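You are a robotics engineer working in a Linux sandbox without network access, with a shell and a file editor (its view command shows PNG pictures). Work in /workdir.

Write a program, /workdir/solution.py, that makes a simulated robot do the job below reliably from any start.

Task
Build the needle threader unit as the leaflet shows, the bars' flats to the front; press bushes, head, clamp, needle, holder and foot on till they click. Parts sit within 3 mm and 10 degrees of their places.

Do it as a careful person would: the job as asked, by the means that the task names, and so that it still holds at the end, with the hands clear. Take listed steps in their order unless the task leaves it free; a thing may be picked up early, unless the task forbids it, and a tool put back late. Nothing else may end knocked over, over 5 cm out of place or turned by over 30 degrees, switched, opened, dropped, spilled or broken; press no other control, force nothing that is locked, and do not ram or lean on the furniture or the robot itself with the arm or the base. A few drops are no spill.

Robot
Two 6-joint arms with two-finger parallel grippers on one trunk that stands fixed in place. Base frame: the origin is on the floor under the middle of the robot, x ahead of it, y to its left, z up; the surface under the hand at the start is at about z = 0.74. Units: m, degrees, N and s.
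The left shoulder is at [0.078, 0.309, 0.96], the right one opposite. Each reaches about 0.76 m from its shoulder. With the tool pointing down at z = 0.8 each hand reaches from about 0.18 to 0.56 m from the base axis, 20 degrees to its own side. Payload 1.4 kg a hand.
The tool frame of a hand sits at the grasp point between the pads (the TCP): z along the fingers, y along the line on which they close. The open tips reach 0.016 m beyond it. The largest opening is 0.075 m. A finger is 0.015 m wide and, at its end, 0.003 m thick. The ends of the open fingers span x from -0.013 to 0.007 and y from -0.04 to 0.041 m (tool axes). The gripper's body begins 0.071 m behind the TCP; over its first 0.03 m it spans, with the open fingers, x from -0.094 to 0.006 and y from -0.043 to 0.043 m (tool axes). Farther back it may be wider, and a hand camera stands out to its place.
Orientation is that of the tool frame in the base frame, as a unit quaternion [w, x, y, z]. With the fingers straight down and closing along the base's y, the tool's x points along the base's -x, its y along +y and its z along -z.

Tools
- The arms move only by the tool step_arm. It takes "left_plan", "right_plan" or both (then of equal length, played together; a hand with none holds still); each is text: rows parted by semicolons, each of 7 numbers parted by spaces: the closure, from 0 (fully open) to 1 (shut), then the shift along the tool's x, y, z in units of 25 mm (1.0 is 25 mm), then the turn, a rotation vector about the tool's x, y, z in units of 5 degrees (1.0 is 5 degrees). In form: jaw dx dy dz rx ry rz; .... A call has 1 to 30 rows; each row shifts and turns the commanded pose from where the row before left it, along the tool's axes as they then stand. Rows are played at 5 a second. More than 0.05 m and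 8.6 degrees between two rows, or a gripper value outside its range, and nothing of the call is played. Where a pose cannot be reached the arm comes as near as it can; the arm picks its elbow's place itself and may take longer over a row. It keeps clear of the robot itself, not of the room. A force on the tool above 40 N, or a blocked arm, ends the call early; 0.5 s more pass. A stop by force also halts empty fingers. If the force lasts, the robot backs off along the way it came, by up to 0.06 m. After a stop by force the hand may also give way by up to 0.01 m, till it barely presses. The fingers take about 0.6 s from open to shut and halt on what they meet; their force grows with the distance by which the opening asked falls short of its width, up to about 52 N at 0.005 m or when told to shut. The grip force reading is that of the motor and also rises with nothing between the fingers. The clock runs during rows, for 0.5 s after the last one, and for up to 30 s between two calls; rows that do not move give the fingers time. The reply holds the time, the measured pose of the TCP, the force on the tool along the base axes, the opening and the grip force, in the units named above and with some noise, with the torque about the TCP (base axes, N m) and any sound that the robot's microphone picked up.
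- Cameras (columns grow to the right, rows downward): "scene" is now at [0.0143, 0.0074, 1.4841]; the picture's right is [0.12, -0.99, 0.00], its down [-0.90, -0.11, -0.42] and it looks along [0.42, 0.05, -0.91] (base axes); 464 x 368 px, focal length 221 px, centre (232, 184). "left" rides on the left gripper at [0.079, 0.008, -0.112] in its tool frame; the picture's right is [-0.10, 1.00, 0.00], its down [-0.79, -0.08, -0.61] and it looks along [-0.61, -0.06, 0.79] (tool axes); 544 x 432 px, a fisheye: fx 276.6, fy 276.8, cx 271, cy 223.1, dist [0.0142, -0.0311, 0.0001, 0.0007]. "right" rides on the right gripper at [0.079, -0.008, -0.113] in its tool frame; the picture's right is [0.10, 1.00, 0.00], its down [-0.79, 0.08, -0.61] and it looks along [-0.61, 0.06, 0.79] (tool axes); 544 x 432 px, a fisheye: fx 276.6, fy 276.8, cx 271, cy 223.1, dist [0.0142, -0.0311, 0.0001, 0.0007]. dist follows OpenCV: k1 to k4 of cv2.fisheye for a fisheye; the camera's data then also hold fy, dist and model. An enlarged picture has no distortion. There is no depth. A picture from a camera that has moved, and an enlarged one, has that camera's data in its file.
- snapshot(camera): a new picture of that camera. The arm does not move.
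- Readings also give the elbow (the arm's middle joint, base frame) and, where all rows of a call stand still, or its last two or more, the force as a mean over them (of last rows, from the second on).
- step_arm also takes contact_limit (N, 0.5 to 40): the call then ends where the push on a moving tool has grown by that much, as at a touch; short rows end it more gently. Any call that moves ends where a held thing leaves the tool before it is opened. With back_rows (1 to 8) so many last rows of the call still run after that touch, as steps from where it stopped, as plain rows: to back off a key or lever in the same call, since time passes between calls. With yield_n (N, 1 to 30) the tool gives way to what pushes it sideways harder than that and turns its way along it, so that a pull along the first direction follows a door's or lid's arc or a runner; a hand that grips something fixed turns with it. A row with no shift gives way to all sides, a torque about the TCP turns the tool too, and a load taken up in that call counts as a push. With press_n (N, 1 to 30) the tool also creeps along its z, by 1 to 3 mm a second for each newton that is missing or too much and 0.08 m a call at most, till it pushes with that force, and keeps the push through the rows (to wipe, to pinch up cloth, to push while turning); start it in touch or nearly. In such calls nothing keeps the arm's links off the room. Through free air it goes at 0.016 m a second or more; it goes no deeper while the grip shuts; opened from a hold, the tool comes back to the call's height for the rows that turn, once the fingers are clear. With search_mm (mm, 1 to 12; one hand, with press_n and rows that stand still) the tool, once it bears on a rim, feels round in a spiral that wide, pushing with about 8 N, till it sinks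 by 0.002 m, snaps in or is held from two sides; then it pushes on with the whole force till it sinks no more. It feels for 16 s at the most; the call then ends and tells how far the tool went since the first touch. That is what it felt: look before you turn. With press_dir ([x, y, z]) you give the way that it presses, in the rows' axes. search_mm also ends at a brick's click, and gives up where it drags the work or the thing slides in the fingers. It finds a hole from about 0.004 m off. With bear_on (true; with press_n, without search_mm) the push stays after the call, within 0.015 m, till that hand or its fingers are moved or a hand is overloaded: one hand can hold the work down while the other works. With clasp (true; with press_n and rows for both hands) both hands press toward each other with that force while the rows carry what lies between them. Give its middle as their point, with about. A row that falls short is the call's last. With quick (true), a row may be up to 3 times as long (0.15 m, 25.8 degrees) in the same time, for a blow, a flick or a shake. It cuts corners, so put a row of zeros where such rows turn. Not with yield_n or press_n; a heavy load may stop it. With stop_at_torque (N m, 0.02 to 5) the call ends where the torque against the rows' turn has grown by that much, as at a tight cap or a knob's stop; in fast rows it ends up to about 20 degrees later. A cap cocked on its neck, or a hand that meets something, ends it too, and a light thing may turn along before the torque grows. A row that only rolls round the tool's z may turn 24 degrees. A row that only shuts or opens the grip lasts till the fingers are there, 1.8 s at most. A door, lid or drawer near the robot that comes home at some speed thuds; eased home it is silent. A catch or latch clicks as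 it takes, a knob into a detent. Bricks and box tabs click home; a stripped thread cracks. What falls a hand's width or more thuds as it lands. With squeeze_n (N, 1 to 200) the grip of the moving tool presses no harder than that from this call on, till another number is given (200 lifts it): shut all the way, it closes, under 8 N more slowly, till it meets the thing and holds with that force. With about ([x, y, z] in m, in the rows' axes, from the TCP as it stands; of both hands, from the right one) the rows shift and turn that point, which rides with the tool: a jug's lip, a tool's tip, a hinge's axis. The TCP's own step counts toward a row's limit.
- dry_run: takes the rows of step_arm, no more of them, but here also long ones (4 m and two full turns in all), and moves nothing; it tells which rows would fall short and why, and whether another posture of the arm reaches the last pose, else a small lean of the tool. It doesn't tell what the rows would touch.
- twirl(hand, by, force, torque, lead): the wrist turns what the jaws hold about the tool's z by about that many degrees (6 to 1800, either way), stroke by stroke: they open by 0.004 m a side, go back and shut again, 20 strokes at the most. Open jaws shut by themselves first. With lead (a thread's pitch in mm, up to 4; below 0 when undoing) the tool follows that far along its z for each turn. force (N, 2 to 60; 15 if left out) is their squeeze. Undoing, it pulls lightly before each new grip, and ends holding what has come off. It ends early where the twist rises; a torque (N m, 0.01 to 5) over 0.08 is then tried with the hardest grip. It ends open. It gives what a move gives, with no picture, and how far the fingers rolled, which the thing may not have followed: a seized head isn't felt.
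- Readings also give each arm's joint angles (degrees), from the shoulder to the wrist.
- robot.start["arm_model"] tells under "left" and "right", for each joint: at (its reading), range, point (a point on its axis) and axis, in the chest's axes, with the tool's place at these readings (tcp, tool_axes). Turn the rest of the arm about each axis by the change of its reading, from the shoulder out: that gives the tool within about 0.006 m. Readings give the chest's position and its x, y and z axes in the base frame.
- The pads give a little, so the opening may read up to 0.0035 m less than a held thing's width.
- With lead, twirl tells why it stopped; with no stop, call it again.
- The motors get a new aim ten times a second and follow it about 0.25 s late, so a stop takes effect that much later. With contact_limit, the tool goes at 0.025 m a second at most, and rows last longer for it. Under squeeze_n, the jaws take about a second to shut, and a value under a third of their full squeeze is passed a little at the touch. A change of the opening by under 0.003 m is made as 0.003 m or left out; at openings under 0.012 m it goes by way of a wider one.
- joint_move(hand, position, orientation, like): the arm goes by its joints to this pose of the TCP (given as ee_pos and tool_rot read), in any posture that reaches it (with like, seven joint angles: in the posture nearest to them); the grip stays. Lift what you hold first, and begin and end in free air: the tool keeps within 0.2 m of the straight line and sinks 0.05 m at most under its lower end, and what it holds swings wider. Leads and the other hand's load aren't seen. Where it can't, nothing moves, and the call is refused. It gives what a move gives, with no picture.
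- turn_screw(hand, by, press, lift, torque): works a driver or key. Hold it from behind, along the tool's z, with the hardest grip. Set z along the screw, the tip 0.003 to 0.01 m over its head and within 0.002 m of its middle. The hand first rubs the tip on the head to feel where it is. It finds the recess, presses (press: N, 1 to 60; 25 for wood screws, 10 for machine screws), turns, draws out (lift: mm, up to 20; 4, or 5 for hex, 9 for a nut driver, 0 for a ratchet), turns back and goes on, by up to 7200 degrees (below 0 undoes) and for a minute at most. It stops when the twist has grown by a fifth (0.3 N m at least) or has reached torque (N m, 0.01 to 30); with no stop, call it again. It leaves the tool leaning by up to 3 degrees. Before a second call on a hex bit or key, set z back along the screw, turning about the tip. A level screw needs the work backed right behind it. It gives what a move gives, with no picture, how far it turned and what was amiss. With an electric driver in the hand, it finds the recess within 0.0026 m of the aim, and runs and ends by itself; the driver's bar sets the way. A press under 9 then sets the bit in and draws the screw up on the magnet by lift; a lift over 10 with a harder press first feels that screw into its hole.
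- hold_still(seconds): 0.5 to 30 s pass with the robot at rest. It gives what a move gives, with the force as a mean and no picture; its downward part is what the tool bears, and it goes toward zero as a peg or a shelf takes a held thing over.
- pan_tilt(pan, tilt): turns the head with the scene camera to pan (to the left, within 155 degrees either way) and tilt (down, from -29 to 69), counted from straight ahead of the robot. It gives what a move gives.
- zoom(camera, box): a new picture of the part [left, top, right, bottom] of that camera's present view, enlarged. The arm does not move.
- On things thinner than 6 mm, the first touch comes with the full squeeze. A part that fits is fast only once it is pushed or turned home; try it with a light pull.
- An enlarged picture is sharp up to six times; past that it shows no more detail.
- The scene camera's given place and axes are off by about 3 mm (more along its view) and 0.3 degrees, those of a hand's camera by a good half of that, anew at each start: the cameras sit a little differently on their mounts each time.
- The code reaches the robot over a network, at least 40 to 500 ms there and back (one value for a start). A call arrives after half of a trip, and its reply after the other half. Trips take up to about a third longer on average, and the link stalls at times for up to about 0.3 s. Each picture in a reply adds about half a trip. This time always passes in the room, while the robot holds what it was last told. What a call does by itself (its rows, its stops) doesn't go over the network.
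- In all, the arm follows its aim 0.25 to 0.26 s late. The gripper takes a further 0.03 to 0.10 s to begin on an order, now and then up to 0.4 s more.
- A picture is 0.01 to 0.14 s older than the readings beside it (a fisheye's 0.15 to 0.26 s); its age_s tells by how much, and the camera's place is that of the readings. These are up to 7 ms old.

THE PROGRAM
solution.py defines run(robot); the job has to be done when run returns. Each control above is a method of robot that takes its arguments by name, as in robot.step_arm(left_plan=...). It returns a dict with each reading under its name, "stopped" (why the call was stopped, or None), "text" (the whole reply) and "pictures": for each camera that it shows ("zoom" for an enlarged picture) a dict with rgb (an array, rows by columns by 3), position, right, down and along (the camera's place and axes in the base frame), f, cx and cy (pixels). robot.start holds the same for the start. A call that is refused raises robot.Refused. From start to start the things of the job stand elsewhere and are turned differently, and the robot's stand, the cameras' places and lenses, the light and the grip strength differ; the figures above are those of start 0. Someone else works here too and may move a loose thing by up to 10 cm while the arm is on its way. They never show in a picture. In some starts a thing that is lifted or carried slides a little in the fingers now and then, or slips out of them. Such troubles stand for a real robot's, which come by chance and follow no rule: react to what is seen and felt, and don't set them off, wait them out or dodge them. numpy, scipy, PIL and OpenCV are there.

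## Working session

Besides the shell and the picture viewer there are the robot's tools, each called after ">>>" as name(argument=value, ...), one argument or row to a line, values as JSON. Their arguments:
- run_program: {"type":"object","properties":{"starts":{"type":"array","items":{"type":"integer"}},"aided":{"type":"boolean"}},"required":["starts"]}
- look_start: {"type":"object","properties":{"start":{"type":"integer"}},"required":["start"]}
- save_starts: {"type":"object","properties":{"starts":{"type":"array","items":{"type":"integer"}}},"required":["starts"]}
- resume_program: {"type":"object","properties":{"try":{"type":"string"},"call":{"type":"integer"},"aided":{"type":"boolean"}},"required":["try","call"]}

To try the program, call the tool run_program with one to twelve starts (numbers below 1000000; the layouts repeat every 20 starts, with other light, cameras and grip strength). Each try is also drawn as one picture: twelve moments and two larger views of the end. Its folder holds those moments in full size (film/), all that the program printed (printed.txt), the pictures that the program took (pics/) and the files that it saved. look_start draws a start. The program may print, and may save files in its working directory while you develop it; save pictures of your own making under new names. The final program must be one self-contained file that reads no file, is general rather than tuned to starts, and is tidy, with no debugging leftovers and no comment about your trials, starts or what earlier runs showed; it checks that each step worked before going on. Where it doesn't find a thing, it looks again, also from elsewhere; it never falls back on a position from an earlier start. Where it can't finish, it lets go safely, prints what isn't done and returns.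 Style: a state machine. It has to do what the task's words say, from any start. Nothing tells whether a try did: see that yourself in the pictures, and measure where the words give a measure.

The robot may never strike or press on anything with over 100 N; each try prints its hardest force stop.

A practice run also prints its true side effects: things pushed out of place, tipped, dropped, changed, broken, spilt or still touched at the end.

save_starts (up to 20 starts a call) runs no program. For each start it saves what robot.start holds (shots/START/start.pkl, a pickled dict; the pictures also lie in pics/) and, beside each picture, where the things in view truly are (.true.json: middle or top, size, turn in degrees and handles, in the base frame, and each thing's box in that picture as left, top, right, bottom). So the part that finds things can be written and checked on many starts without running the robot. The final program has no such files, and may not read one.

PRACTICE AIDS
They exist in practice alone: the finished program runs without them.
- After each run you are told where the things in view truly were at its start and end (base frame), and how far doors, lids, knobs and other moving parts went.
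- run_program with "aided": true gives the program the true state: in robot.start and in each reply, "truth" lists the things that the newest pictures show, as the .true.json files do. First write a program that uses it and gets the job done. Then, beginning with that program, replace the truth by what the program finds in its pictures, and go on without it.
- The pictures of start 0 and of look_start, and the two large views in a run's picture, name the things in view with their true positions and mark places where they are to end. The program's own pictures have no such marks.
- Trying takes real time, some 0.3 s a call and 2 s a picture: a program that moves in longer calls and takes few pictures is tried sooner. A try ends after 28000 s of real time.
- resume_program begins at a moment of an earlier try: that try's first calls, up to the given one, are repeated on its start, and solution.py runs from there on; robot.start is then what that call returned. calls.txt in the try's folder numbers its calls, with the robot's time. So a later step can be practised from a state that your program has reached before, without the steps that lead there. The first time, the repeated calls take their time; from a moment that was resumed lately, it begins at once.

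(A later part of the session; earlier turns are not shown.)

```bash
cd /workdir; cat src/s1*.py src/s2*.py
```

```text
import re
from itertools import islice, product

import numpy as np
import cv2
from scipy.linalg import block_diag
from scipy.spatial import ConvexHull
from scipy.spatial.transform import Rotation

DEG = np.pi / 180
UP = np.array([0.0, 0.0, 1.0])


# ---------------------------------------------------------------- poses (mm, radians)

def pose(place=(0, 0, 0), axes=None):
    result = np.eye(4)
    result[:3, 3] = place
    if axes is not None:
        result[:3, :3] = axes
    return result


def turn(vector):
    return cv2.Rodrigues(np.array(vector, float))[0]


def inverse(T):
    return pose(-T[:3, :3].T @ T[:3, 3], T[:3, :3].T)


def carry(T, points):
    return np.asarray(points, float) @ T[:3, :3].T + T[:3, 3]


def stepped(T, step):
    """T shifted by step[:3] and turned by step[3:], both in its own axes."""
    return T @ pose(step[:3], turn(step[3:]))


def step_between(A, B):
    D = inverse(A) @ B
    return np.r_[D[:3, 3], Rotation.from_matrix(D[:3, :3]).as_rotvec()]


def raised(T, height):
    return pose(UP * height) @ T


def unit(v):
    return v / np.maximum(np.linalg.norm(v, axis=-1, keepdims=True), 1e-9)


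def spread(shift, degrees):
    """Covariance of a pose from the standard deviations of its shift and its turn."""
    return np.diag(np.r_[np.ones(3) * shift, np.ones(3) * degrees * DEG] ** 2)


# ---------------------------------------------------------------- arm kinematics (side: +1 left, -1 right)

JOINT_RANGE = np.array([[-148, 173], [-88, 118], [38, 175], [-88, 88], [2, 178], [-118, 118]]) * DEG
UPPER_ARM, FOREARM, FOREARM_BEND = 264.0, np.hypot(245, 60), np.arctan2(60, 245)


def about(axis, angle):
    return turn(np.eye(3)[axis] * angle)


def tool_axes(yaw, lean):
    """Fingers down, then leaning forward by lean, then swung about the vertical by yaw (degrees)."""
    return about(2, yaw * DEG) @ about(1, np.pi - lean * DEG)


def joint_frames(side, q):
    """The point and the axis of each joint, and the tool's pose."""
    swing = about(2, q[0])
    out, across = swing[:, 0], swing[:, 1]
    elbow_angle, wrist_angle = q[1] + q[2] - FOREARM_BEND, q[1] + q[2] + q[3] - np.pi / 2
    base = np.array([60.0, 300 * side, 960])
    shoulder = base + 20 * out
    elbow = shoulder + UPPER_ARM * (np.sin(q[1]) * out + np.cos(q[1]) * UP)
    wrist = elbow + FOREARM * (np.sin(elbow_angle) * out + np.cos(elbow_angle) * UP)
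    link = swing @ about(1, wrist_angle)
    centre = wrist + 74 * link[:, 0]
    axes = link @ about(2, np.pi / 2 - q[4]) @ about(0, q[5]) @ about(1, np.pi / 2)
    return (np.array([base, shoulder, elbow, wrist, centre, centre]), np.array([UP, across, across, across, -link[:, 2], axes[:, 2]]),
            pose(centre + axes @ [44, 0, 166.3], axes))


def forward(side, q):
    return joint_frames(side, q)[2]


def jacobian(side, q):
    """Shift and turn of the tool, in base axes, for each joint's turn."""
    points, axes, tool = joint_frames(side, q)
    return np.r_[np.cross(axes, tool[:3, 3] - points).T, axes.T]


def joints(side, T):
    """The joint angles for a tool pose, or None where the arm is too short."""
    centre = carry(T, [-44, 0, -166.3]) - [60, 300 * side, 960]
    swing = np.arctan2(centre[1], centre[0])
    M = about(2, -swing) @ T[:3, :3] @ about(1, -np.pi / 2)
    wrist_angle = np.arctan2(-M[2, 0], M[0, 0])
    out, up = np.hypot(*centre[:2]) - 20 - 74 * np.cos(wrist_angle), centre[2] + 74 * np.sin(wrist_angle)
    cosine = (out ** 2 + up ** 2 - UPPER_ARM ** 2 - FOREARM ** 2) / (2 * UPPER_ARM * FOREARM)
    if abs(cosine) > 1:
        return None
    bend = np.arccos(cosine)
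    shoulder = np.arctan2(out, up) - np.arctan2(FOREARM * np.sin(bend), UPPER_ARM + FOREARM * cosine)
    elbow = bend + FOREARM_BEND
    return np.array([swing, shoulder, elbow, wrist_angle - shoulder - elbow + np.pi / 2, np.arccos(M[1, 0]), np.arctan2(-M[1, 2], M[1, 1])])


def joint_margin(q):
    """How far, in degrees, the joints stay from their stops; q may be None for a pose beyond reach."""
    return -99.0 if q is None else min((q - JOINT_RANGE[:, 0]).min(), (JOINT_RANGE[:, 1] - q).min()) / DEG


# ---------------------------------------------------------------- shapes

class Solid:
    """A convex body lofted through rings of points: its bounding planes and its edges.

    An edge is a row of two ends, the normals of its two faces, how far it lies under the
    surface, and a wire radius. A hollow one is the mouth of a hole and hides nothing.
    """

    def __init__(self, rings, hollow=False):
        rings = np.array(rings, float)
        after = np.roll(rings, -1, axis=1)
        sides = unit(np.cross(after[1:] - rings[:-1], rings[1:] - after[:-1]))
        self.centre = rings.mean((0, 1))
        if np.sum(sides * (rings[:-1] - self.centre)) * (-1 if hollow else 1) < 0:
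            sides = -sides
        axis = rings[-1].mean(0) - rings[0].mean(0)
        caps = [unit(np.cross(r - r.mean(0), a - r.mean(0)).sum(0)) for r, a in zip(rings[[0, -1]], after[[0, -1]])]
        caps = [np.tile(c * np.sign(c @ axis) * s, (rings.shape[1], 1)) for c, s in zip(caps, (-1, 1))]
        faces = np.concatenate([[caps[0]], sides, [caps[1]]])
        sunk = (rings[-1, 0, 2] - rings[..., 2:]) * hollow
        edges = np.concatenate([rings, after, faces[:-1], faces[1:], sunk, 0 * sunk], axis=2)
        if hollow:
            self.edges, self.planes = edges[1:].reshape(-1, 14), None
        else:
            upright = np.concatenate([rings[:-1], rings[1:], np.roll(sides, 1, axis=1), sides, sunk[1:], sunk[1:]], axis=2)
            self.edges = np.concatenate([edges, upright]).reshape(-1, 14)
            normals = np.concatenate([sides.reshape(-1, 3), caps[0][:1], caps[1][:1]])
            self.planes = np.c_[normals, (rings.reshape(-1, 3) @ normals.T).max(0)]
        self.points = rings.reshape(-1, 3)


class Wire:
    """A round wire along a path, within a solid envelope; only the wire's outline shows."""

    def __init__(self, path, thickness, envelope):
        count = len(path) - 1
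        self.points, self.planes = envelope.points, None
        self.edges = np.concatenate([np.c_[path[:-1], path[1:], np.zeros((count, 7)), np.full(count, side * thickness / 2)]
                                     for side in (-1, 1)])


def circle(x, y, diameter, sides=24, flat=None):
    """A polygon; with flat, its front is cut off at that distance from the middle."""
    angles = np.arange(sides) * 2 * np.pi / sides
    if flat is not None:
        angles = np.linspace(-1, 1, sides) * np.arccos(-2 * flat / diameter)
    return np.c_[x + diameter / 2 * np.cos(angles), y + diameter / 2 * np.sin(angles)]


def oblong(x0, x1, y0, y1, radius):
    corners = (x1 - radius, y1 - radius), (x0 + radius, y1 - radius), (x0 + radius, y0 + radius), (x1 - radius, y0 + radius)
    count = 5 if radius > 1.2 else 2
    return np.concatenate([np.array(c) + radius * np.c_[np.cos(a), np.sin(a)] for k, c in enumerate(corners)
                           for a in [(k + np.linspace(0, 1, count)) * np.pi / 2]])


def ring_at(outline, z, inset=0.0):
    along = unit(np.roll(outline, -1, axis=0) - outline)
    inward = np.c_[-along[:, 1], along[:, 0]]
    before = np.roll(inward, 1, axis=0)
    outline = outline + inset * (inward + before) / (1 + np.sum(inward * before, axis=1, keepdims=True))
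    return np.c_[outline, np.full(len(outline), z)]


def prism(outline, z0, z1, under=0.0, over=0.0):
    """An upright prism with bevels of those widths under and over it."""
    foot = [ring_at(outline, z0, under), ring_at(outline, z0 + under)] if under else [ring_at(outline, z0)]
    head = [ring_at(outline, z1 - over), ring_at(outline, z1, over)] if over else [ring_at(outline, z1)]
    return Solid(foot + head)


def rod(x, y, diameter, z0, z1, under=0.0, over=0.0, sides=24, flat=None):
    return prism(circle(x, y, diameter, sides, flat), z0, z1, under, over)


def box(x0, x1, y0, y1, z0, z1, radius=0.1, under=0.0, over=0.0):
    return prism(oblong(x0, x1, y0, y1, radius), z0, z1, under, over)


def hole(x, y, diameter, z, bevel, sides=24, flat=None):
    outline = circle(x, y, diameter, sides, flat)
    return Solid([ring_at(outline, z - bevel - 1), ring_at(outline, z - bevel), ring_at(outline, z, -bevel)], hollow=True)


def pin(x, z, diameter, y0, y1):
    """A rod that lies along y."""
    outline = circle(x, z, diameter)
    return Solid([ring_at(outline, y)[:, [0, 2, 1]] for y in (y0, y1)])


def beam(x0, y0, z0, x1, y1, z1, width, height):
    """A bar of oblong section between two points."""
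    ends = np.array([[x0, y0, z0], [x1, y1, z1]], float)
    side = unit(np.cross(UP, ends[1] - ends[0]))
    top = unit(np.cross(ends[1] - ends[0], side))
    return Solid([[end + a * width / 2 * side + b * height / 2 * top for a, b in ((1, 1), (-1, 1), (-1, -1), (1, -1))] for end in ends])


def coil(diameter, thickness, z0, z1, turns, phase):
    t = np.linspace(0, 1, 24 * round(abs(turns)))
    angles = 2 * np.pi * (turns * t + phase)
    path = np.c_[diameter / 2 * np.cos(angles), diameter / 2 * np.sin(angles), z0 + (z1 - z0) * t]
    return Wire(path, thickness, rod(0, 0, diameter + thickness, z0 - thickness / 2, z1 + thickness / 2))


class Shape:
    """Solids that move as one, with their edges cut into short pieces."""

    def __init__(self, *solids):
        self.solids = solids
        self.blocking = [s for s in solids if s.planes is not None]
        self.points = np.concatenate([s.points for s in solids])
        self.bounds = self.points.min(0), self.points.max(0)
        edges = np.concatenate([s.edges for s in solids])
        counts = np.ceil(np.linalg.norm(edges[:, 3:6] - edges[:, :3], axis=1) / 5).astype(int)
        self.source = np.repeat(np.arange(len(edges)), counts)
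        self.share = 1 / counts[self.source]
        self.begin = (np.arange(len(self.source)) - np.repeat(np.cumsum(counts) - counts, counts)) * self.share
        self.edges = edges[self.source]
        span = self.edges[:, 3:6] - self.edges[:, :3]
        self.edges[:, :3] += span * self.begin[:, None]
        self.edges[:, 3:6] = span * self.share[:, None]
        self.crease = np.sum(self.edges[:, 6:9] * self.edges[:, 9:12], axis=1) < np.cos(35 * DEG)
        self.low = np.array([s.points.min(0) for s in self.blocking]).reshape(-1, 3)
        self.high = np.array([s.points.max(0) for s in self.blocking]).reshape(-1, 3)
        self.dots = self.edges[np.unique(np.round(self.edges[:, :3] / 1.2), axis=0, return_index=True)[1], :3]

    def reaches(self, T, place, distance):
        """Whether the shape's bounds, at pose T, come that near to the place."""
        local = carry(inverse(T), place)
        return np.linalg.norm(local - np.clip(local, *self.bounds)) < distance

    def distance(self, points, limit):
        """About how far the nearest of the points is from the solids, up to the limit."""
        points = points[np.all((points > self.bounds[0] - limit) & (points < self.bounds[1] + limit), axis=1)]
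        near = np.all((points > self.low[:, None] - limit) & (points < self.high[:, None] + limit), axis=2)
        return min([limit] + [(points[which] @ solid.planes[:, :3].T - solid.planes[:, 3]).max(1).min()
                              for solid, which in zip(self.blocking, near) if which.any()])

    def gap(self, other, T, limit):
        """The room, up to the limit, between this shape and another one whose pose in these axes is T."""
        middle = carry(T, (other.bounds[0] + other.bounds[1]) / 2)
        half = np.abs(T[:3, :3]) @ (other.bounds[1] - other.bounds[0]) / 2 + limit
        if np.any((middle - half > self.bounds[1]) | (middle + half < self.bounds[0])):
            return limit
        return min(self.distance(carry(T, other.dots), limit), other.distance(carry(inverse(T), self.dots), limit))

    def hides(self, points, eye):
        """Which of the points this shape hides from the eye (all in its own axes)."""
        hidden = np.zeros(len(points), bool)
        rays = eye - points
        slopes = 1 / np.where(np.abs(rays) < 1e-9, 1e-9, rays)
        a, b = (self.low[:, None] - points) * slopes, (self.high[:, None] - points) * slopes
        near = np.maximum(np.minimum(a, b).max(2), 0) < np.minimum(np.maximum(a, b).min(2), 1)
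        for solid, which in zip(self.blocking, near):
            which = np.flatnonzero(which & ~hidden)
            if len(which):
                rate = rays[which] @ solid.planes[:, :3].T
                reach = (solid.planes[:, 3] - 0.06 - points[which] @ solid.planes[:, :3].T) / np.where(rate == 0, 1e-9, rate)
                hidden[which] = np.where(rate < 0, reach, 0).max(1) < np.where(rate >= 0, reach, 1).min(1)
        return hidden


class Body:
    """Something with a pose in its parent's axes: a part, a hand, a finger, a camera."""

    def __init__(self, name, local, parent=None, shape=None, weight=1.0):
        self.name, self.local, self.parent, self.shape, self.weight = name, local, parent, shape, weight
        self.cov = None

    def world(self):
        return self.local if self.parent is None else self.parent.world() @ self.local

    def rides_on(self, other):
        return self is other or (self.parent is not None and self.parent.rides_on(other))

    def attach(self, parent, cov):
        self.local, self.parent, self.cov = inverse(parent.world()) @ self.world(), parent, cov
```

```bash
cd /workdir; cat src/s3*.py src/s4*.py
```

```text
# ---------------------------------------------------------------- the kit (mm; x to the rear, y to the left, z up)

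TABLE, MAT, BASE = -13.0, 0.2, 14.0     # the levels of the table, the board's mat and the frame's base
BOARD_HEIGHT = 753.0


def make_shapes():
    return dict(
        mat=Shape(box(-170, 120, -305, 305, -3, 0.2)),
        room=Shape(box(-500, 500, -900, 900, -40, TABLE), box(-175, 125, -310, 310, TABLE, -1), beam(215, -40, 20, 335, -40, 280, 560, 30)),
        frame=Shape(box(-55, 55, -75, 75, 0.2, 14, 6, 0, 1),
                    box(-21, 34, -32, 42, 14.2, 26, 4, 0, 0.5), box(-21, 34, -32, 42, 26, 35, 4, 0, 0.5),
                    box(31, 42, -32, 42, 14.2, 96, 1, 0, 0.8), box(12, 31, 36, 42, 35, 86.5, 0.5),
                    box(-21, 40, -32, 42, 86.5, 96, 4, 0, 0.8), rod(-8, 32, 4, 96, 130, 0, 0.8),
                    hole(-2, -12, 11.8, 96, 1, 12), hole(17, -12, 11.8, 96, 1, 12), hole(-8, 16, 5.5, 96, 1, 12),
                    hole(-2, -12, 7.75, 35, 1.1, 12, 2.7), hole(17, -12, 7.75, 35, 1.1, 12, 2.7), hole(-8, 16, 5.5, 35, 1, 12, 1.95),
                    rod(24, 12, 6.8, 96, 96.7), rod(24, 34, 6.8, 96, 96.7)),
        stands=Shape(rod(0, -135, 11, 0.2, 8.2), rod(0, -200, 13, 0.2, 8.2), rod(0, -265, 11, 0.2, 8.2), rod(70, 200, 10.5, 0.2, 8.2), rod(0, 225, 9, 0.2, 8.2),
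                     rod(-60, -135, 11, 0.2, 8.2), rod(-60, -200, 13, 0.2, 8.2), rod(-60, -265, 13, 0.2, 8.2), rod(-60, 135, 9.2, 0.2, 8.2),
                     rod(0, 135, 9.2, 0.2, 8.2), rod(0, 151, 9, 0.2, 8.2), box(-4, 4, 161, 169, 0.2, 8.2), box(-64, -56, 143, 149, 0.2, 9),
                     box(57, 83, 122, 148, 0.2, 24.2, 3, 0, 0.9), box(57, 83, -148, -122, 0.2, 24.2, 3, 0, 0.9), box(57, 83, -213, -187, 0.2, 24.2, 3, 0, 0.9),
                     box(-129, -111, -144, -126, 0.2, 8.2, 3, 0, 0.8),
                     box(-133, -107, 122, 148, 0.2, 12.2, 3, 0, 0.8), hole(-120, 135, 12.5, 12.2, 0.9, 12),
                     box(-133, -107, 172, 198, 0.2, 12.2, 3, 0, 0.8), hole(-120, 185, 12.5, 12.2, 0.9, 12)),
        bush=Shape(rod(0, 0, 11.1, 0, 9, 0.6), rod(0, 0, 16, 9, 17, 0.4, 0.4), hole(0, 0, 7.35, 17, 1.25)),
        shaft=Shape(rod(0, 0, 4.8, 0, 109, 0.5, 0.3, 12, 1.6), rod(0, 0, 3.5, 109, 117.6, 0, 0.5, 12, 1.1)),
        needle_bar=Shape(rod(0, 0, 7, 0, 122, 0.6, 0.4, 12, 2.4), rod(0, 0, 5.2, 122, 130.5, 0, 0.6, 12, 1.7)),
        presser_bar=Shape(rod(0, 0, 7, 0, 156, 0.6, 0.4, 12, 2.4), rod(0, 0, 5.2, 156, 164.5, 0, 0.6, 12, 1.7)),
        oil_ring=Shape(rod(0, 0, 14, 0, 7, 0.6, 0.7), hole(0, 0, 7.5, 7, 0.8)),
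        presser_collar=Shape(rod(0, 0, 14, 0, 8, 0.4, 0.4), hole(0, 0, 7.4, 8, 0.8)),
        stop_collar=Shape(rod(0, 0, 11, 0, 8, 0.4, 0.4), hole(0, 0, 5.2, 8, 0.8)),
        presser_spring=Shape(coil(11.3, 1.2, 0.6, 33.4, 9.5, 0.5)),
        return_spring=Shape(coil(8.85, 0.9, 0.5, 21.5, 7.5, 0.5)),
        lever=Shape(box(-6.3, 6.3, -6.5, 21.5, 0, 8, 6, 0.4, 0.5), box(-6, 6, 20.5, 36, 0, 9.8, 1.3, 1, 1), hole(0, 0, 5.55, 8, 0.6, 12), hole(0, 16, 5, 8, 0.6, 12)),
        head=Shape(rod(0, 0, 8.8, 0, 11.9, 0.3, 0.3), box(-3.4, 2.9, 3.6, 15, 0.9, 12, 0.8, 0.7, 0.7), box(-1.3, 1.4, -13.2, -4, 1.4, 8.2),
                   beam(-0.6, -12, 4.6, 12.8, -19.8, 4.6, 2.6, 6.4), box(7.5, 13.4, -22.4, -17.7, 8, 11.8), box(-4.4, -2.6, -12.3, -7.1, 5, 10.8)),
        clamp=Shape(box(-5, 5, -6.5, 6.5, 0, 9, 1.3, 0.3, 0.3), box(-5, 5, -6.5, 6.5, 9, 17.9, 1.3, 0, 0.3), hole(0, 0, 2.4, 17.9, 1.6, 8),
                    pin(0, 12.9, 4, -13.4, -6.5), pin(0, 12.9, 7.1, -18.5, -13.4)),
        needle=Shape(rod(0, 0, 2, 0, 12.7, 0.2, 0.3), rod(0, 0, 1, 12.7, 37.7, 0, 0.4)),
        holder=Shape(box(-6, 6, -6, 6, 0, 9, 1, 0.4, 0), box(-12.9, 5.9, -6, 6, 9, 14, 0.7, 0.4, 0.5), rod(-7.5, 0, 6, 14, 19.5, 0, 0.6, 12, 2),
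                     box(5.8, 9.5, -2, 2, 4, 13, 0.5, 0.4, 0.4)),
        foot=Shape(box(-5.5, 5.5, -5.9, 5.9, 0, 7, 1), box(-6.7, 10.7, -7.8, 7.8, 7, 8.7), box(-15.9, -6.6, 2.5, 7.8, 7, 8.7), box(-15.9, -6.6, -7.8, -2.5, 7, 8.7),
                   beam(-15.5, 5.15, 8, -21.1, 5.15, 4.8, 5.2, 2), beam(-15.5, -5.15, 8, -21.1, -5.15, 4.8, 5.2, 2)),
    )


class Part(Body):
    """A part of the unit and how it is handled.

    home and seat: where its origin, the foot of its axis, is on the board and in the frame
    onto: what carries it; entry: the height of its origin when the two first meet
    grip: where the fingers' lowest corner goes; width: what they then hold
    yaws: the directions from which it may be gripped, or None for a round part
    lift: the rise that frees it from its stand; press: the push (N) that sends it home with a click, if any
    cant: its lean to the front (degrees) while it is fitted, where the push makes its carrier lean that way
    """

    def __init__(self, name, home, seat, onto, entry, grip, width, yaws=None, lift=18, press=0, cant=0):
        super().__init__(name, np.eye(4))
        self.home, self.seat, self.onto, self.gate = home, pose(seat, about(1, -cant * DEG)), onto, entry - seat[2]
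        self.grip, self.width, self.yaws, self.lift, self.press = np.array(grip, float), width, yaws, lift, press
        spring = 'spring' in name
        self.reversible = not (yaws or press)       # the same either way up
        self.plain = not (yaws or spring)           # looks the same from all sides
        self.faint = spring or name == 'needle'     # hard to make out in a picture
        self.weight = self.idle_weight = 0.15 if self.faint or name == 'lever' else 1      # how much it counts as a landmark
        self.roll = 7 if name == 'head' else 0      # how far, in degrees, closing fingers may turn it
        self.proof = 0.12 if spring else 0.25       # the share of its edges that must show
        self.squeeze = 20 if spring or name == 'oil ring' else 200
        self.known, self.done, self.failures = False, False, []

    def put(self, parent, local):
        """Takes the part to be on its stand, where its place is well known, or, with no parent, to lie loose."""
        self.parent, self.local, self.known = parent, local, True
        self.cov = spread([0.15, 0.15, 0.05], 0.5) if parent else lying_spread(local, 3, 8)


def make_parts():
    """The parts in the leaflet's order."""
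    bar, square, across = range(-32, 33, 8), (0,), (-90, 90)
    return [
        Part('rear bush', None, (17, -12, 87), 'frame', 96, (0, 0, 12.8), 16, press=27),
        Part('front bush', None, (-2, -12, 87), 'frame', 96, (0, 0, 12.8), 16, press=27),
        Part('presser bar', (70, -200, 0.2), (17, -12, 26), 'frame', 104, (0, 0, 90), 7, bar, lift=34),
        Part('needle bar', (70, -135, 0.2), (-2, -12, 26), 'frame', 104, (0, 0, 86), 7, bar, lift=34),
        Part('shaft', (70, 135, 0.2), (-8, 16, 26), 'frame', 96, (0, 0, 92), 4.8, bar, lift=34),
        Part('presser spring', (0, -200, 8.2), (17, -12, 104), 'presser bar', 190.5, (0, 0, 16), 12.5, lift=30),
        Part('return spring', (70, 200, 8.2), (-8, 16, 96), 'shaft', 143.5, (0, 0, 8), 9.8, lift=25),
        Part('oil ring', (0, -135, 8.2), (-2, -12, 104), 'needle bar', 156.5, (0, 0, 1.3), 14),
        Part('lever', (0, 135, 8.2), (-8, 16, 118), 'shaft', 143.5, (0, 14.75, -1), 42.5, square),
        Part('presser collar', (0, -265, 8.2), (17, -12, 138), 'presser bar', 190.5, (0, 0, 1.3), 14),
        Part('stop collar', (0, 225, 8.2), (-8, 16, 126), 'shaft', 143.5, (0, 0, 1.6), 11),
        Part('head', (-60, 135, 8.2), (-8, 16, 135), 'shaft', 143.5, (0, 1.8, 2), 8.8, across, press=23),
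        Part('clamp', (-60, -135, 8.2), (-2, -12, 148), 'needle bar', 156.5, (0, -6, 6), 25, square, press=23),
        Part('needle', (-120, -135, 0.2), (-2, -12, 158.3), 'clamp', 166, (0, 0, 10.8), 2, (*square, *across), press=17),
        Part('holder', (-60, -200, 8.2), (17, -12, 182), 'presser bar', 190.5, (0, 0, 2), 12, square, press=23),
        Part('foot', (-60, -265, 8.2), (9.5, -12, 196), 'holder', 201.5, (0, 0, 1.6), 15.6, square, press=23, cant=2.4),
    ]


# ---------------------------------------------------------------- pictures and edge fitting

def camera_pose(picture):
    axes = np.column_stack([picture['right'], picture['down'], picture['along']])
    return pose(np.array(picture['position']) * 1000, Rotation.from_matrix(axes).as_matrix())


class View:
    """One picture, tied to the body of the camera that took it."""

    BINS = 12

    def __init__(self, picture, camera, offset=None):
        self.camera, self.offset = camera, np.eye(4) if offset is None else offset
        self.rgb = np.asarray(picture['rgb'])
        self.image = self.rgb.astype(np.float32)
        self.size = np.array(self.rgb.shape[1::-1])
        self.focal = np.array([picture['f'], picture.get('fy', picture['f'])])
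        self.centre = np.array([picture['cx'], picture['cy']])
        self.dist = picture.get('dist')
        self.spacing = 3.0 if self.focal[0] < 400 else 6.0
        self.maps = {}

    def world(self):
        return self.camera.world() @ self.offset

    def project(self, points):
        local = carry(inverse(self.world()), points)
        if self.dist is None:
            return self.centre + self.focal * local[..., :2] / np.maximum(local[..., 2:], 1e-3)
        off_axis = np.linalg.norm(local[..., :2], axis=-1, keepdims=True) + 1e-9
        angle = np.minimum(np.arctan2(off_axis, local[..., 2:]), 1.35)
        bent = angle * np.polyval(np.r_[self.dist[::-1], 1], angle ** 2)
        return self.centre + self.focal * local[..., :2] * bent / off_axis

    def rays(self, pixels):
        plane = (np.asarray(pixels, float) - self.centre) / self.focal
        if self.dist is not None:
            plane = cv2.fisheye.undistortPoints(plane.reshape(-1, 1, 2), np.eye(3), np.array(self.dist)).reshape(plane.shape)
        return unit(np.concatenate([plane, np.ones_like(plane[..., :1])], axis=-1)) @ self.world()[:3, :3].T

    def on_level(self, pixels, height):
        eye, rays = self.world()[:3, 3], self.rays(pixels)
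        return eye + rays * (height - eye[2]) / np.minimum(rays[..., 2:], -1e-3)

    def contains(self, pixels, margin=4):
        inside = np.all((pixels > margin) & (pixels < self.size - margin), axis=-1)
        if self.dist is not None:
            inside &= np.linalg.norm((pixels - self.centre) / self.focal, axis=-1) < 1.0
        return inside

    def takes_in(self, body):
        """Whether some of the body may be in the picture."""
        points = carry(body.world(), body.shape.dots[::5])
        return np.any(self.contains(self.project(points), -60) & ((points - self.world()[:3, 3]) @ self.world()[:3, 2] > 0))

    def box_round(self, places, width, shape=1.0):
        """A box for an enlargement: at least so wide, round the places, and shape times as high as wide."""
        pixels = np.clip(self.project(np.reshape(places, (-1, 3))), 0, self.size)
        size = min(max(width, np.ptp(pixels, axis=0).max() + 0.6 * width), self.size.min()) * np.array([1, shape])
        corner = np.clip((pixels.min(0) + pixels.max(0) - size) / 2, 0, self.size - size).astype(int)
        return [int(v) for v in (*corner, *(corner + size))]

    def cover(self, bodies, rim=0):
        """A mask of the pixels that the bodies cover, widened by a rim."""
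        mask = np.zeros(self.rgb.shape[:2], np.uint8)
        for body in bodies:
            for solid in body.shape.solids:
                cv2.fillConvexPoly(mask, cv2.convexHull(self.project(carry(body.world(), solid.points)).clip(-3000, 3000).astype(np.int32)), 1)
        return cv2.dilate(mask, np.ones((rim + 1, rim + 1)))

    def outline(self, body):
        """Evenly spaced points on those edges of the body that face the camera."""
        shape, T = body.shape, body.world()
        eye = carry(inverse(T), self.world()[:3, 3])
        start, span = shape.edges[:, :3], shape.edges[:, 3:6]
        sight = eye - start
        first, second = (np.einsum('ij,ij->i', sight, shape.edges[:, k:k + 3]) > 0 for k in (6, 9))
        which = np.flatnonzero((first != second) | (first & shape.crease) | (shape.edges[:, 13] != 0))
        ends = self.project(carry(T, np.stack([start[which], start[which] + span[which]])))
        lengths = np.linalg.norm(ends[1] - ends[0], axis=1) * self.contains(ends, -30).all(0)
        total = np.cumsum(lengths)
        marks = np.arange(self.spacing / 2, lengths.sum(), self.spacing)
        index = np.searchsorted(total, marks)
        fraction, which = 1 - (total[index] - marks) / lengths[index], which[index]
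        points = start[which] + span[which] * fraction[:, None]
        points += unit(np.cross(span[which], sight[which])) * shape.edges[which, 13:]
        rim = first[which] != second[which]
        return dict(points=carry(T, points), along=unit(span[which]) @ T[:3, :3].T, sunk=shape.edges[which, 12],
                    weight=body.weight * np.where(rim, 1.0, 0.6), piece=which, fraction=fraction)

    def samples(self, bodies, obstacles):
        """The visible edge points of the bodies; 'owner' tells whose each is."""
        parts = [self.outline(body) for body in bodies]
        found = {key: np.concatenate([p[key] for p in parts]) for key in parts[0]}
        found['owner'] = np.repeat(np.arange(len(bodies)), [len(p['sunk']) for p in parts])
        keep = self.contains(self.project(found['points']))
        origins = found['points'] + found['sunk'][:, None] * UP
        for other in obstacles:
            back = inverse(other.world())
            keep[keep] = ~other.shape.hides(carry(back, origins[keep]), carry(back, self.world()[:3, 3]))
        return {key: value[keep] for key, value in found.items()}

    def linearise(self, points, along, riders, free):
        """Pixels of the points, their edge normals, and how the pixels follow steps of the free bodies."""
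        pixels = self.project(points)
        rate = np.stack([self.project(points + 0.01 * e) - pixels for e in np.eye(3)], axis=2) / 0.01
        tangent = unit(np.einsum('nij,nj->ni', rate, along))
        columns = []
        for body, rides in zip(free, riders):
            T = body.world()
            sign = rides.astype(float) - self.camera.rides_on(body)
            spin = np.cross((points - T[:3, 3])[:, None], rate)
            columns.append(np.concatenate([rate @ T[:3, :3], spin @ T[:3, :3]], axis=2) * sign[:, None, None])
        return pixels, np.c_[-tangent[:, 1], tangent[:, 0]], np.concatenate(columns or [rate[..., :0]], axis=2)

    def edges_across(self, pixels, normals, reach):
        """Offsets and strengths (0 to 1) of the picture's edges along the normals through the pixels."""
        offsets = np.arange(-reach - 2, reach + 3, dtype=np.float32)
        tangents = np.c_[normals[:, 1], -normals[:, 0]]
        lines = []
        for side in np.array([-0.4, 0, 0.4]) * self.spacing:
            grid = ((pixels + side * tangents - 0.5)[:, None] + normals[:, None] * offsets[:, None]).astype(np.float32)
            lines.append(cv2.remap(self.image, grid, None, cv2.INTER_CUBIC, borderMode=cv2.BORDER_REPLICATE))
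        mean = sum(lines) / 3
        across = np.linalg.norm(mean[:, 2:] - mean[:, :-2], axis=2) / 2
        lengthwise = np.linalg.norm(lines[2] - lines[0], axis=2)[:, 2:-2] / (0.8 * self.spacing)
        before, middle, after = across[:, :-2], across[:, 1:-1], across[:, 2:]
        peak = (middle > before) & (middle >= after)
        shift = 0.5 * (before - after) / np.minimum(before - 2 * middle + after, -1e-6)
        clear = np.maximum(middle - 1.5 * lengthwise, 0) ** 2 * 121 / (mean[:, 2:-2].mean(2).clip(0) + 12)
        return offsets[2:-2] + np.clip(shift, -0.5, 0.5), peak * clear / (clear + 60)

    @staticmethod
    def bins(normals):
        return np.round(np.arctan2(normals[:, 1], normals[:, 0]) / np.pi * View.BINS).astype(int) % View.BINS

    def closeness(self, width):
        """For each direction, a map of how near an edge of that direction is, less what chance gives."""
        if 'edges' not in self.maps:
            dx, dy = (cv2.Scharr(22 * np.sqrt(self.image + 12), cv2.CV_32F, *order) / 32 for order in ((1, 0), (0, 1)))
            strongest = np.argmax(dx * dx + dy * dy, axis=2)[..., None]
            dx, dy = (np.take_along_axis(d, strongest, 2)[..., 0] for d in (dx, dy))
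            found = cv2.Canny((dx * 16).astype(np.int16), (dy * 16).astype(np.int16), 60, 100, L2gradient=True) > 0
            angle = np.arctan2(dy, dx) / np.pi * self.BINS
            self.maps['edges'] = [cv2.distanceTransform((~(found & (np.abs((angle - k + self.BINS / 2) % self.BINS - self.BINS / 2) < 1)))
                                                        .astype(np.uint8), cv2.DIST_L2, 3).clip(0, 999).astype(np.float16) for k in range(self.BINS)]
        if self.maps.get('width') != width:
            near = (np.maximum(1 - d.astype(np.float32) / float(2 * width), 0) for d in self.maps['edges'])
            window = (int(10 * width) | 1,) * 2
            self.maps.update(width=width, closeness=np.array([(n - 0.7 * cv2.blur(n, window)).astype(np.float16) for n in near]))
        return self.maps['closeness']


class Fit:
    """Moves the free bodies, within their covariances, till the model's edges lie on the pictures' edges."""

    def __init__(self, views, bodies, obstacles, free):
        self.views, self.bodies, self.obstacles, self.free = views, bodies, obstacles, free
        self.priors = [body.local for body in free]
        self.resample()

    def resample(self):
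        self.sets = []
        for view in self.views:
            found = view.samples(self.bodies, self.obstacles)
            frames = np.array([inverse(body.world()) for body in self.bodies])[found['owner']]
            found['points'] = np.einsum('nij,nj->ni', frames[:, :3, :3], found['points']) + frames[:, :3, 3]
            found['along'] = np.einsum('nij,nj->ni', frames[:, :3, :3], found['along'])
            found['weight'] /= np.sqrt(1 + np.bincount(found['owner'])[found['owner']] / 60)
            if len(found['owner']):
                self.sets.append((view, found))

    def linearise(self, view, found):
        frames = np.array([body.world() for body in self.bodies])[found['owner']]
        points = np.einsum('nij,nj->ni', frames[:, :3, :3], found['points']) + frames[:, :3, 3]
        along = np.einsum('nij,nj->ni', frames[:, :3, :3], found['along'])
        riders = [np.array([body.rides_on(f) for body in self.bodies])[found['owner']] for f in self.free]
        return view.linearise(points, along, riders, self.free)

    def prior(self):
        """The free bodies' offsets from their priors, and the inverse of their joint covariance."""
        information = np.zeros((6 * len(self.free),) * 2)
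        for k, body in enumerate(self.free):
            information[6 * k:6 * k + 6, 6 * k:6 * k + 6] = np.linalg.inv(body.cov)
        return np.concatenate([step_between(p, body.local) for p, body in zip(self.priors, self.free)]), information

    def move(self, step):
        for k, body in enumerate(self.free):
            body.local = stepped(body.local, step[6 * k:6 * k + 6])

    def solve(self, loose=()):
        """Searches as widely as the covariances call for, then refines; the loose bodies are freed for that last part."""
        cov = block_diag(*(body.cov for body in self.free))
        blur = max([0] + [np.sqrt(np.percentile(np.einsum('nij,jk,nik->n', rates, cov, rates), 80))
                          for rates in (self.linearise(view, found)[2] for view, found in self.sets)])
        if blur > 2:
            self.search([width for width in (24, 12, 6) if width < 0.9 * blur] + [3])
        self.free, self.priors = self.free + list(loose), self.priors + [body.local for body in loose]
        self.refine([4, 3, 2, 1.5, 1, 1] if loose else [3, 2, 1.5, 1, 1])

    def search(self, widths, count=1500):
        """A coarse-to-fine random search of the whole prior, for poses that are many pixels off."""
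        random = np.random.default_rng(0)
        offset, information = self.prior()
        terms, stiffness = [], 0
        for view, found in self.sets:
            pixels, normals, rates = self.linearise(view, found)
            pick = random.permutation(len(pixels))[:400]
            bins = View.bins(normals[pick])
            terms.append((view, pixels[pick].astype(np.float32), rates[pick].astype(np.float32), bins, found['weight'][pick]))
            across = np.einsum('ni,nij->nj', normals, rates)
            stiffness = stiffness + across.T @ across / len(across) / len(self.sets)
        if not terms:
            return
        steps = random.multivariate_normal(-offset, np.linalg.inv(information), 2 * count)
        for width in np.repeat(widths, 2):
            score = -0.25 * np.einsum('ni,ij,nj->n', steps + offset, information, steps + offset)
            for view, pixels, rates, bins, weight in terms:
                u, v = (np.clip(pixels[:, k] + steps.astype(np.float32) @ rates[:, k].T, 0, view.size[k] - 1).astype(int) for k in (0, 1))
                score += view.closeness(width)[bins, v, u] @ weight * 100 / (weight.sum() + 30)
            best = steps[np.argsort(-score)[:count // 25]]
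            jitter = np.linalg.inv(4 * information + 8 * stiffness / width ** 2)
            steps = np.r_[best, np.repeat(best, 24, axis=0) + random.multivariate_normal(0 * offset, jitter, 24 * len(best))]
        self.move(steps[0])
        self.resample()

    def refine(self, widths):
        """Gauss-Newton with soft matches that narrow from width to width."""
        for width in widths:
            offset, information = self.prior()
            terms = []
            for view, found in self.sets:
                pixels, normals, rates = self.linearise(view, found)
                terms.append((np.einsum('ni,nij->nj', normals, rates), found['weight'],
                              *view.edges_across(pixels, normals, int(3 * width + 1))))
            step, total = 0 * offset, information
            for _ in range(4):
                total, pull = information.copy(), -information @ offset
                for rates, weight, places, strengths in terms:
                    match = strengths * np.exp(-0.5 * ((places - (rates @ step)[:, None]) / width) ** 2)
                    match *= (weight / (match.sum(1) + 0.15) / max(width, 1.0) ** 2)[:, None]
                    total += (rates.T * match.sum(1)) @ rates
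                    pull += rates.T @ (match * places).sum(1)
                step = np.linalg.solve(total, pull)
            self.move(step)
        self.cov = np.linalg.inv(total)

    def support(self, bodies, step=None):
        """The share of those bodies' visible edges that the pictures show, beyond chance, and their number.

        With a step of the free bodies, only the edges count that it would shift.
        """
        hits, chance, count = 0.0, 0.0, 0
        for view, found in self.sets:
            pixels, normals, rates = self.linearise(view, found)
            mine = np.array([body in bodies for body in self.bodies])[found['owner']]
            if step is not None:
                mine &= np.abs(np.einsum('ij,ij->i', normals, rates @ step)) > 2
            if mine.any():
                places, strengths = view.edges_across(pixels[mine], normals[mine], 12)
                hits += np.minimum((strengths * (np.abs(places) < 1.25)).sum(1), 1).sum()
                chance += strengths.sum() / 10
                count += mine.sum()
        return (hits - chance) / max(count - chance, 1), count
```

```bash
cd /workdir; cat src/s5*.py
```

```text
# ---------------------------------------------------------------- the hands

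OPENING = 75.0
STIFFNESS = np.array([80, 80, 80, 10, 10, 10]) * 1000.0         # N mm per radian
LAG = np.array([[0.48, 1.45, 0.85, 1.15, 1.25, 0.8], [0.48, 1.85, 1.35, 1.2, 1.25, 0.9]]) * DEG    # how far a sliding joint trails its aim, each way
TUG = np.array([[0.7, 1.8, 1.55, 1.75, 1.5, 1.15], [0.7, 2.3, 1.7, 1.8, 1.5, 1.1]]) * DEG        # the tug of one row that just breaks it loose
SCATTER = np.array([0.08, 0.13, 0.13, 0.14, 0.1, 0.08]) * DEG     # how much the step that follows a tug varies
BACKLASH = np.array([0.1, 0, 0, 0, 0.06, 0.03]) * DEG
FLEX = 0.04                                                      # the share of a motor's pull that shows in its reading alone
TIP, TIP_MARGIN = np.array([6.2, 0, 15.5]), 1.65                  # the fingers' leading corner, and how far short of a surface it is at a touch
FINGER_SECTIONS = ((15.5, -3.6, 6.2, 0, 3), (4.4, -15, 6.3, 0, 4.9), (-11.7, -32, 6.3, 0.4, 7.7), (-52, -75, 7, 2.7, 23.8), (-68, -88, 7, 2.7, 24))


def drag(q):
    """How the joints' friction compares with the usual: the shoulder's grows with its load."""
    return 1 + np.eye(6)[1] * 0.75 * (np.sin(q[1]) - 0.45)


def finger_shape(sign):
    rings = [[(x, sign * y, z) for x, y in ((back, inner), (front, inner), (front, outer), (back, outer))]
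             for z, back, front, inner, outer in FINGER_SECTIONS]
    return Shape(Solid(rings[:3]), Solid(rings[2:]))


def palm_shape(side):
    """The gripper's body, the wrist and the camera on its stalk."""
    return Shape(box(-96, 8, -46, 46, -105, -69), box(-83, 0, -39, 39, -215, -105),
                 box(62, 96, 7 * side - 16, 7 * side + 16, -134, -100), beam(-10, 7 * side, -170, 79, 7 * side, -122, 20, 20))


class ArmErrors:
    """A Kalman filter for how the hand's true pose differs from the one that the motors report.

    Its state: joint offsets, joint sag, a twist of the tool, a shift of the base, and a
    remainder that fades as the hand moves on.
    """

    REMAINDER = spread(1.2, 0.3)

    def __init__(self, side):
        self.side, self.state, self.last = side, np.zeros(30), None
        self.cov = block_diag(np.eye(6) * (1.5 * DEG) ** 2, np.eye(6) * (0.7 * DEG) ** 2, spread(6, 3), spread(4, 0.3), self.REMAINDER)

    def fade(self, T):
        step = np.full(6, np.inf) if self.last is None else step_between(self.last, T)
        return np.exp(-np.linalg.norm(step[:3]) / 400 - np.linalg.norm(step[3:]) / 1.5)

    def true_pose(self, q):
        offsets, sag, twist, base, remainder = self.state.reshape(5, 6)
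        bent = forward(self.side, q + offsets + sag * jacobian(self.side, q)[2] / 400)
        return stepped(stepped(np.eye(4), base) @ bent, twist + remainder * self.fade(forward(self.side, q)))

    def joints_for(self, T):
        """The readings at which the hand truly has this pose, or None beyond its reach."""
        read = T
        for _ in range(3):
            q = joints(self.side, read)
            if q is None:
                return None
            read = read @ inverse(self.true_pose(q)) @ T
        return joints(self.side, read)

    def doubt(self):
        """Allows for a knock: the board may have slid, or the arm have shifted in its play."""
        self.cov[18:, 18:] += block_diag(spread([8, 8, 0.5], [0.05, 0.05, 1]), spread(3, 0.7))

    def predict(self, q):
        """Carries the filter to these readings; gives the covariance of the hand's pose."""
        T, J = forward(self.side, q), jacobian(self.side, q)
        fade, self.last = self.fade(T), T
        scale = np.r_[np.ones(24), np.full(6, fade)]
        self.state, self.cov = self.state * scale, self.cov * np.outer(scale, scale)
        back = block_diag(T[:3, :3].T, T[:3, :3].T)
        play = back @ J * (0.6 * BACKLASH + 0.025 * DEG)
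        self.cov[24:, 24:] += (1 - fade ** 2) * self.REMAINDER + spread(0.15, 0.05) + play @ play.T
        base = np.block([[np.eye(3), np.cross(np.eye(3), T[:3, 3]).T], [np.zeros((3, 3)), np.eye(3)]])
        self.rates = np.c_[back @ J, back @ J * J[2] / 400, np.eye(6), back @ base, np.eye(6)]
        return self.rates @ self.cov @ self.rates.T

    def correct(self, q, seen, cov):
        """Takes in the pose and covariance that a fit made of the predicted ones."""
        before = self.rates @ self.cov @ self.rates.T
        gain = self.cov @ self.rates.T @ np.linalg.inv(before)
        for _ in range(3):
            self.state = self.state + gain @ step_between(self.true_pose(q), seen)
        self.cov = self.cov - gain @ (before - cov) @ gain.T


class Interrupted(Exception):
    """A call to the robot ended before its last row."""


class Hand:
    """One arm, steered in joint angles, with its gripper and camera."""

    def __init__(self, robot, name):
        self.robot, self.name, self.side = robot, name, 1 if name == 'left' else -1
        self.errors = ArmErrors(self.side)
        self.tool = Body(name, np.eye(4), None, palm_shape(self.side))
        self.fingers = [Body('finger', np.eye(4), self.tool, finger_shape(sign)) for sign in (1, -1)]
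        self.screens = self.fingers + [Body('palm', np.eye(4), self.tool, Shape(box(-100, 12, -52, 52, -105, -66)))]
        self.rest = joints(self.side, pose((250, 520 * self.side, 1000), tool_axes(45 * self.side, 10)))
        self.lag, self.tug = LAG.copy(), TUG.copy()
        self.closure, self.aim = 0.0, None
        self.clicks = 0     # push fits heard going home, less those heard coming out
        self.take(robot.start)
        self.mount = inverse(forward(self.side, self.q)) @ camera_pose(robot.start['pictures'][name])
        self.camera = Body('camera', self.mount, self.tool)
        self.lens = View(robot.start['pictures'][name], self.camera)

    # readings

    def take(self, reply):
        """Takes in a reply; the joint angles are coarse, so the tool's position refines them."""
        self.posture = reply[self.name + '_joint angles']
        mirror = np.array([1, 0, 0, 0, 1, 1]) * (self.side > 0)
        angles = (np.delete(self.posture, 2) * (1 - 2 * mirror) + 180 * mirror * np.eye(6)[4]) * DEG
        J, miss = jacobian(self.side, angles)[:3], np.array(reply[self.name + '_ee_pos']) * 1000 - forward(self.side, angles)[:3, 3]
        self.locate(angles + J.T @ np.linalg.solve(J @ J.T + np.eye(3) * 150 ** 2, miss))
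        self.gap = reply[self.name + '_finger_gap'] * 1000
        sounds = ''.join(re.findall('heard:.*', reply.get('text', '')))
        self.clicks += len(re.findall('click|snap', sounds)) - sounds.count('pop')
        self.force = np.array(reply.get(self.name + '_mean force', reply[self.name + '_force']))
        self.fingers[0].local, self.fingers[1].local = pose((0, self.gap / 2, 0)), pose((0, -self.gap / 2, 0))

    def locate(self, reading):
        """Takes in the angles that the motors report; with no aim known, the aim is taken to be there."""
        self.aim = reading if self.aim is None else self.aim
        pull = self.aim - reading
        self.q = reading - FLEX * pull - BACKLASH * np.clip(pull / (0.35 * LAG[0]), -1, 1)
        self.tool.local = self.errors.true_pose(self.q)
        self.misread = inverse(self.tool.local) @ forward(self.side, reading)

    def margin(self, T):
        """How far, in degrees, the joints stay from their stops when the hand has this pose."""
        return joint_margin(joints(self.side, T @ self.misread))

    def view(self, box=None):
        """A new picture, whole or enlarged."""
        if box is None:
            picture = self.robot.snapshot(camera=self.name)['pictures'][self.name]
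        else:
            picture = self.robot.zoom(camera=self.name, box=box)['pictures']['zoom']
        self.locate(joints(self.side, camera_pose(picture) @ inverse(self.mount)))
        return View(picture, self.camera)

    def calibrate(self):
        """Finds how the camera sits on its mount from the outlines of the fingers."""
        self.camera.cov = spread([1.5, 1.5, 3], 0.17)
        for gap in (45, 14):
            self.open_to(gap)
            self.wait(0.5)
            fit = Fit([self.view([172, 160, 372, 360])], self.fingers, self.fingers, [self.camera])
            fit.solve()
            self.camera.cov = fit.cov + spread(0.1, 0.01)

    def lengthen(self, drop):
        """Takes the fingertips to be so much lower than thought, by being farther from the camera along its line of sight."""
        sight = TIP - self.camera.local[:3, 3]
        shift = sight * drop / -(self.tool.local[2, :3] @ sight)
        self.camera.local, self.tool.local = pose(-shift) @ self.camera.local, self.tool.local @ pose(shift)
        self.errors.state[12:15] += shift

    # calls

    def send(self, steps, **options):
        rows = np.c_[np.full(len(steps), self.closure), steps / np.repeat([25, 5 * DEG], 3)]
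        return self.robot.step_arm(**{self.name + '_plan': '; '.join(' '.join(f'{value:.5f}' for value in row) for row in rows)}, **options)

    def play(self, aims, **options):
        """Sends one row for each of the joint aims."""
        rows = []
        for aim in aims:
            aim = np.clip(aim, JOINT_RANGE[:, 0] + DEG, JOINT_RANGE[:, 1] - DEG)
            step = step_between(forward(self.side, self.aim), forward(self.side, aim))
            count = int(max(np.linalg.norm(step[:3]) / 40, np.linalg.norm(step[3:]) / (6.5 * DEG))) + 1
            poses = [forward(self.side, q) for q in np.linspace(self.aim, aim, count + 1)]
            rows += [step_between(*pair) for pair in zip(poses, poses[1:])]
            self.aim = aim
        astray = False
        for first in range(0, len(rows), 30):
            reply = self.send(rows[first:first + 30], **options)
            self.aim = None if reply['stopped'] else self.aim
            self.take(reply)
            if reply['stopped']:
                self.wait(0.5)
                self.steady()
                raise Interrupted(reply['stopped'])
            astray |= 'out of reach' in reply['text']
        if astray:
            self.steady()

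    def wait(self, seconds):
        self.take(self.robot.hold_still(seconds=seconds))

    def jump(self, q):
        """Goes to these joint angles by the robot's own path, which also settles where its aim is."""
        T = forward(self.side, q)
        x, y, z, w = Rotation.from_matrix(T[:3, :3]).as_quat()
        reply = self.robot.joint_move(hand=self.name, position=list(T[:3, 3] / 1000), orientation=[w, x, y, z], like=list(self.posture))
        self.aim = q
        self.take(reply)

    def steady(self, retries=2):
        """Makes the robot aim at where the hand is. It refuses that right next to its own body; then the hand rises a little."""
        try:
            self.jump(self.q)
        except self.robot.Refused:
            if not retries:
                raise
            self.aim = None
            self.take(self.send([np.r_[20 * self.tool.local[2, :3], 0, 0, 0]]))
            self.steady(retries - 1)

    def open_to(self, gap):
        self.closure = float(np.clip(1 - gap / OPENING, 0, 1))
        self.play([self.aim] * 3)

    def grip(self, force):
        self.closure = 1.0
        self.play([self.aim] * 7, squeeze_n=force)

    # motions

    def lead(self, change, q):
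        """How far ahead the joints must aim to make this change."""
        return np.where(change > 0, *self.lag) * drag(q) * np.clip(change / (0.3 * DEG), -1, 1)

    def leg(self, start, end, pace):
        """Aims that ease the joints from start to end, at about pace mm a row."""
        step = step_between(forward(self.side, start), forward(self.side, end))
        count = int(max(np.linalg.norm(step[:3]), 250 * np.abs(end - start).max()) / pace) + 2
        shares = np.linspace(0, 1, count + 1)
        lead = self.lead(end - start, end)
        return [start + 0.8 * self.lead(end - start, start)] + [start + lead + (end - start) * (s + s * s * (3 - 2 * s)) / 2 for s in shares[1:]] + [end + lead]

    def learn(self, change, end):
        """Corrects the lags by how far short of its end a free motion stopped."""
        for row, sign in enumerate((1, -1)):
            self.lag[row] = np.clip(self.lag[row] + 0.45 * sign * (end - self.q) * (sign * change > 0.4 * DEG), 0.4 * LAG[row], 1.8 * LAG[row])

    def travel(self, path, pace=20):
        """Follows the path and comes to rest at its end."""
        starts = [self.q] + path[:-1]
        aims = [aim for start, end in zip(starts, path) for aim in self.leg(start, end, pace)]
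        self.play(aims + [aims[-1], path[-1] + 0.3 * (aims[-1] - path[-1])])
        self.learn(path[-1] - starts[-1], path[-1])

    def slide(self, goal, pace=5, free=True):
        """Goes to the goal in a straight line."""
        start = self.tool.local
        step = step_between(start, goal)
        count = int(max(np.linalg.norm(step[:3]), 200 * np.linalg.norm(step[3:])) / pace) + 2
        path = [self.errors.joints_for(stepped(start, step * share)) for share in np.linspace(0, 1, count + 1)]
        if any(q is None for q in path):
            raise Interrupted('out of reach')
        leads = self.lead(np.diff(path, axis=0) * count, path[-1])
        aims = [path[0] + 0.8 * leads[0], *(path[1:] + leads)]
        self.play(aims + [aims[-1], aims[-1], path[-1] + 0.3 * leads[-1]])
        if free:
            if np.linalg.norm((goal - self.tool.local)[:3, 3]) > 15:
                raise Interrupted('the hand has stopped short')
            self.learn(path[-1] - path[0], path[-1])

    def miss(self, goal, point):
        """What the hand lacks of the goal at a point (tool axes), and how each joint moves it there."""
        T, J = self.tool.local, jacobian(self.side, self.q)
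        J[:3] += np.cross(J[3:].T, T[:3, :3] @ point).T
        return np.r_[carry(goal, point) - carry(T, point), T[:3, :3] @ step_between(T, goal)[3:]], J

    def jerk(self, change):
        """The offsets of the aims, for one row, that shift the joints by this little."""
        return np.sign(change) * np.where(change > 0, *self.tug) * drag(self.q) + change / 0.85

    def nudge(self, change):
        """Shifts the joints a little by a short tug, and learns from the outcome how hard to tug."""
        base, balance = self.q, np.subtract(*(self.lag - LAG)) / 2
        self.play([base + balance + self.jerk(change)] + [base + balance + change] * 2)
        if np.abs(self.q - base - change).max() > 2.5 * DEG:
            return self.steady()
        short = (change - self.q + base) * np.sign(change)
        more = np.where(short > 0.75 * np.abs(change), 0.3 * DEG + 0.5 * short, 0.6 * short)
        self.tug = np.clip(self.tug + np.array([change > 0, change < 0]) * more, 0.5 * TUG, 2.6 * TUG)

    def settle(self, goal, point, slack, twist=2.5):
        """Nudges a point of the hand to where the goal has it; gives how far it was off, counted in slacks.

        The columns of slack span the error that may stay; twist is the turn about the vertical that may stay, in degrees.
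        """
        scale = block_diag(np.linalg.inv(slack), np.diag(1 / (np.array([1.4, 1.4, twist]) * DEG)))
        first = np.linalg.norm(scale @ self.miss(goal, point)[0])
        for attempt in range(14):
            wanted, rates = (scale @ term for term in self.miss(goal, point))
            choices = []
            for subset in range(1, 64):
                used = rates * (subset >> np.arange(6) & 1)
                change = np.linalg.lstsq(used, wanted, rcond=None)[0]
                noise = np.linalg.norm(used, axis=0) * (SCATTER + 0.1 * np.abs(change))
                choices.append((np.sum((used @ change - wanted) ** 2) + 0.5 * noise @ noise, change * (np.abs(change) > 0.05 * DEG)))
            left, change = min(choices, key=lambda choice: choice[0])
            if wanted @ wanted < max(1 + attempt / 10, left + 0.2) or not change.any():
                break
            self.nudge(change * min(0.9, 1.5 * DEG / np.abs(change).max()))
        return first

    def wiggle(self, radius):
        """Stirs the fingertips round a small square with the wrist, while the aims' push goes on."""
        base = self.aim
        steps = [self.jerk(np.eye(6)[joint] * sign * radius / lever) for sign in (1, -1, 0.3) for joint, lever in ((3, 240), (4, 180))]
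        self.play([aim for step in steps for aim in (base + step, base)] + [base])

    def pushing(self, point, force):
        """The offsets of the joints' aims that make a point of the hand push straight down."""
        return -force * self.miss(self.tool.local, point)[1][2] / STIFFNESS
```

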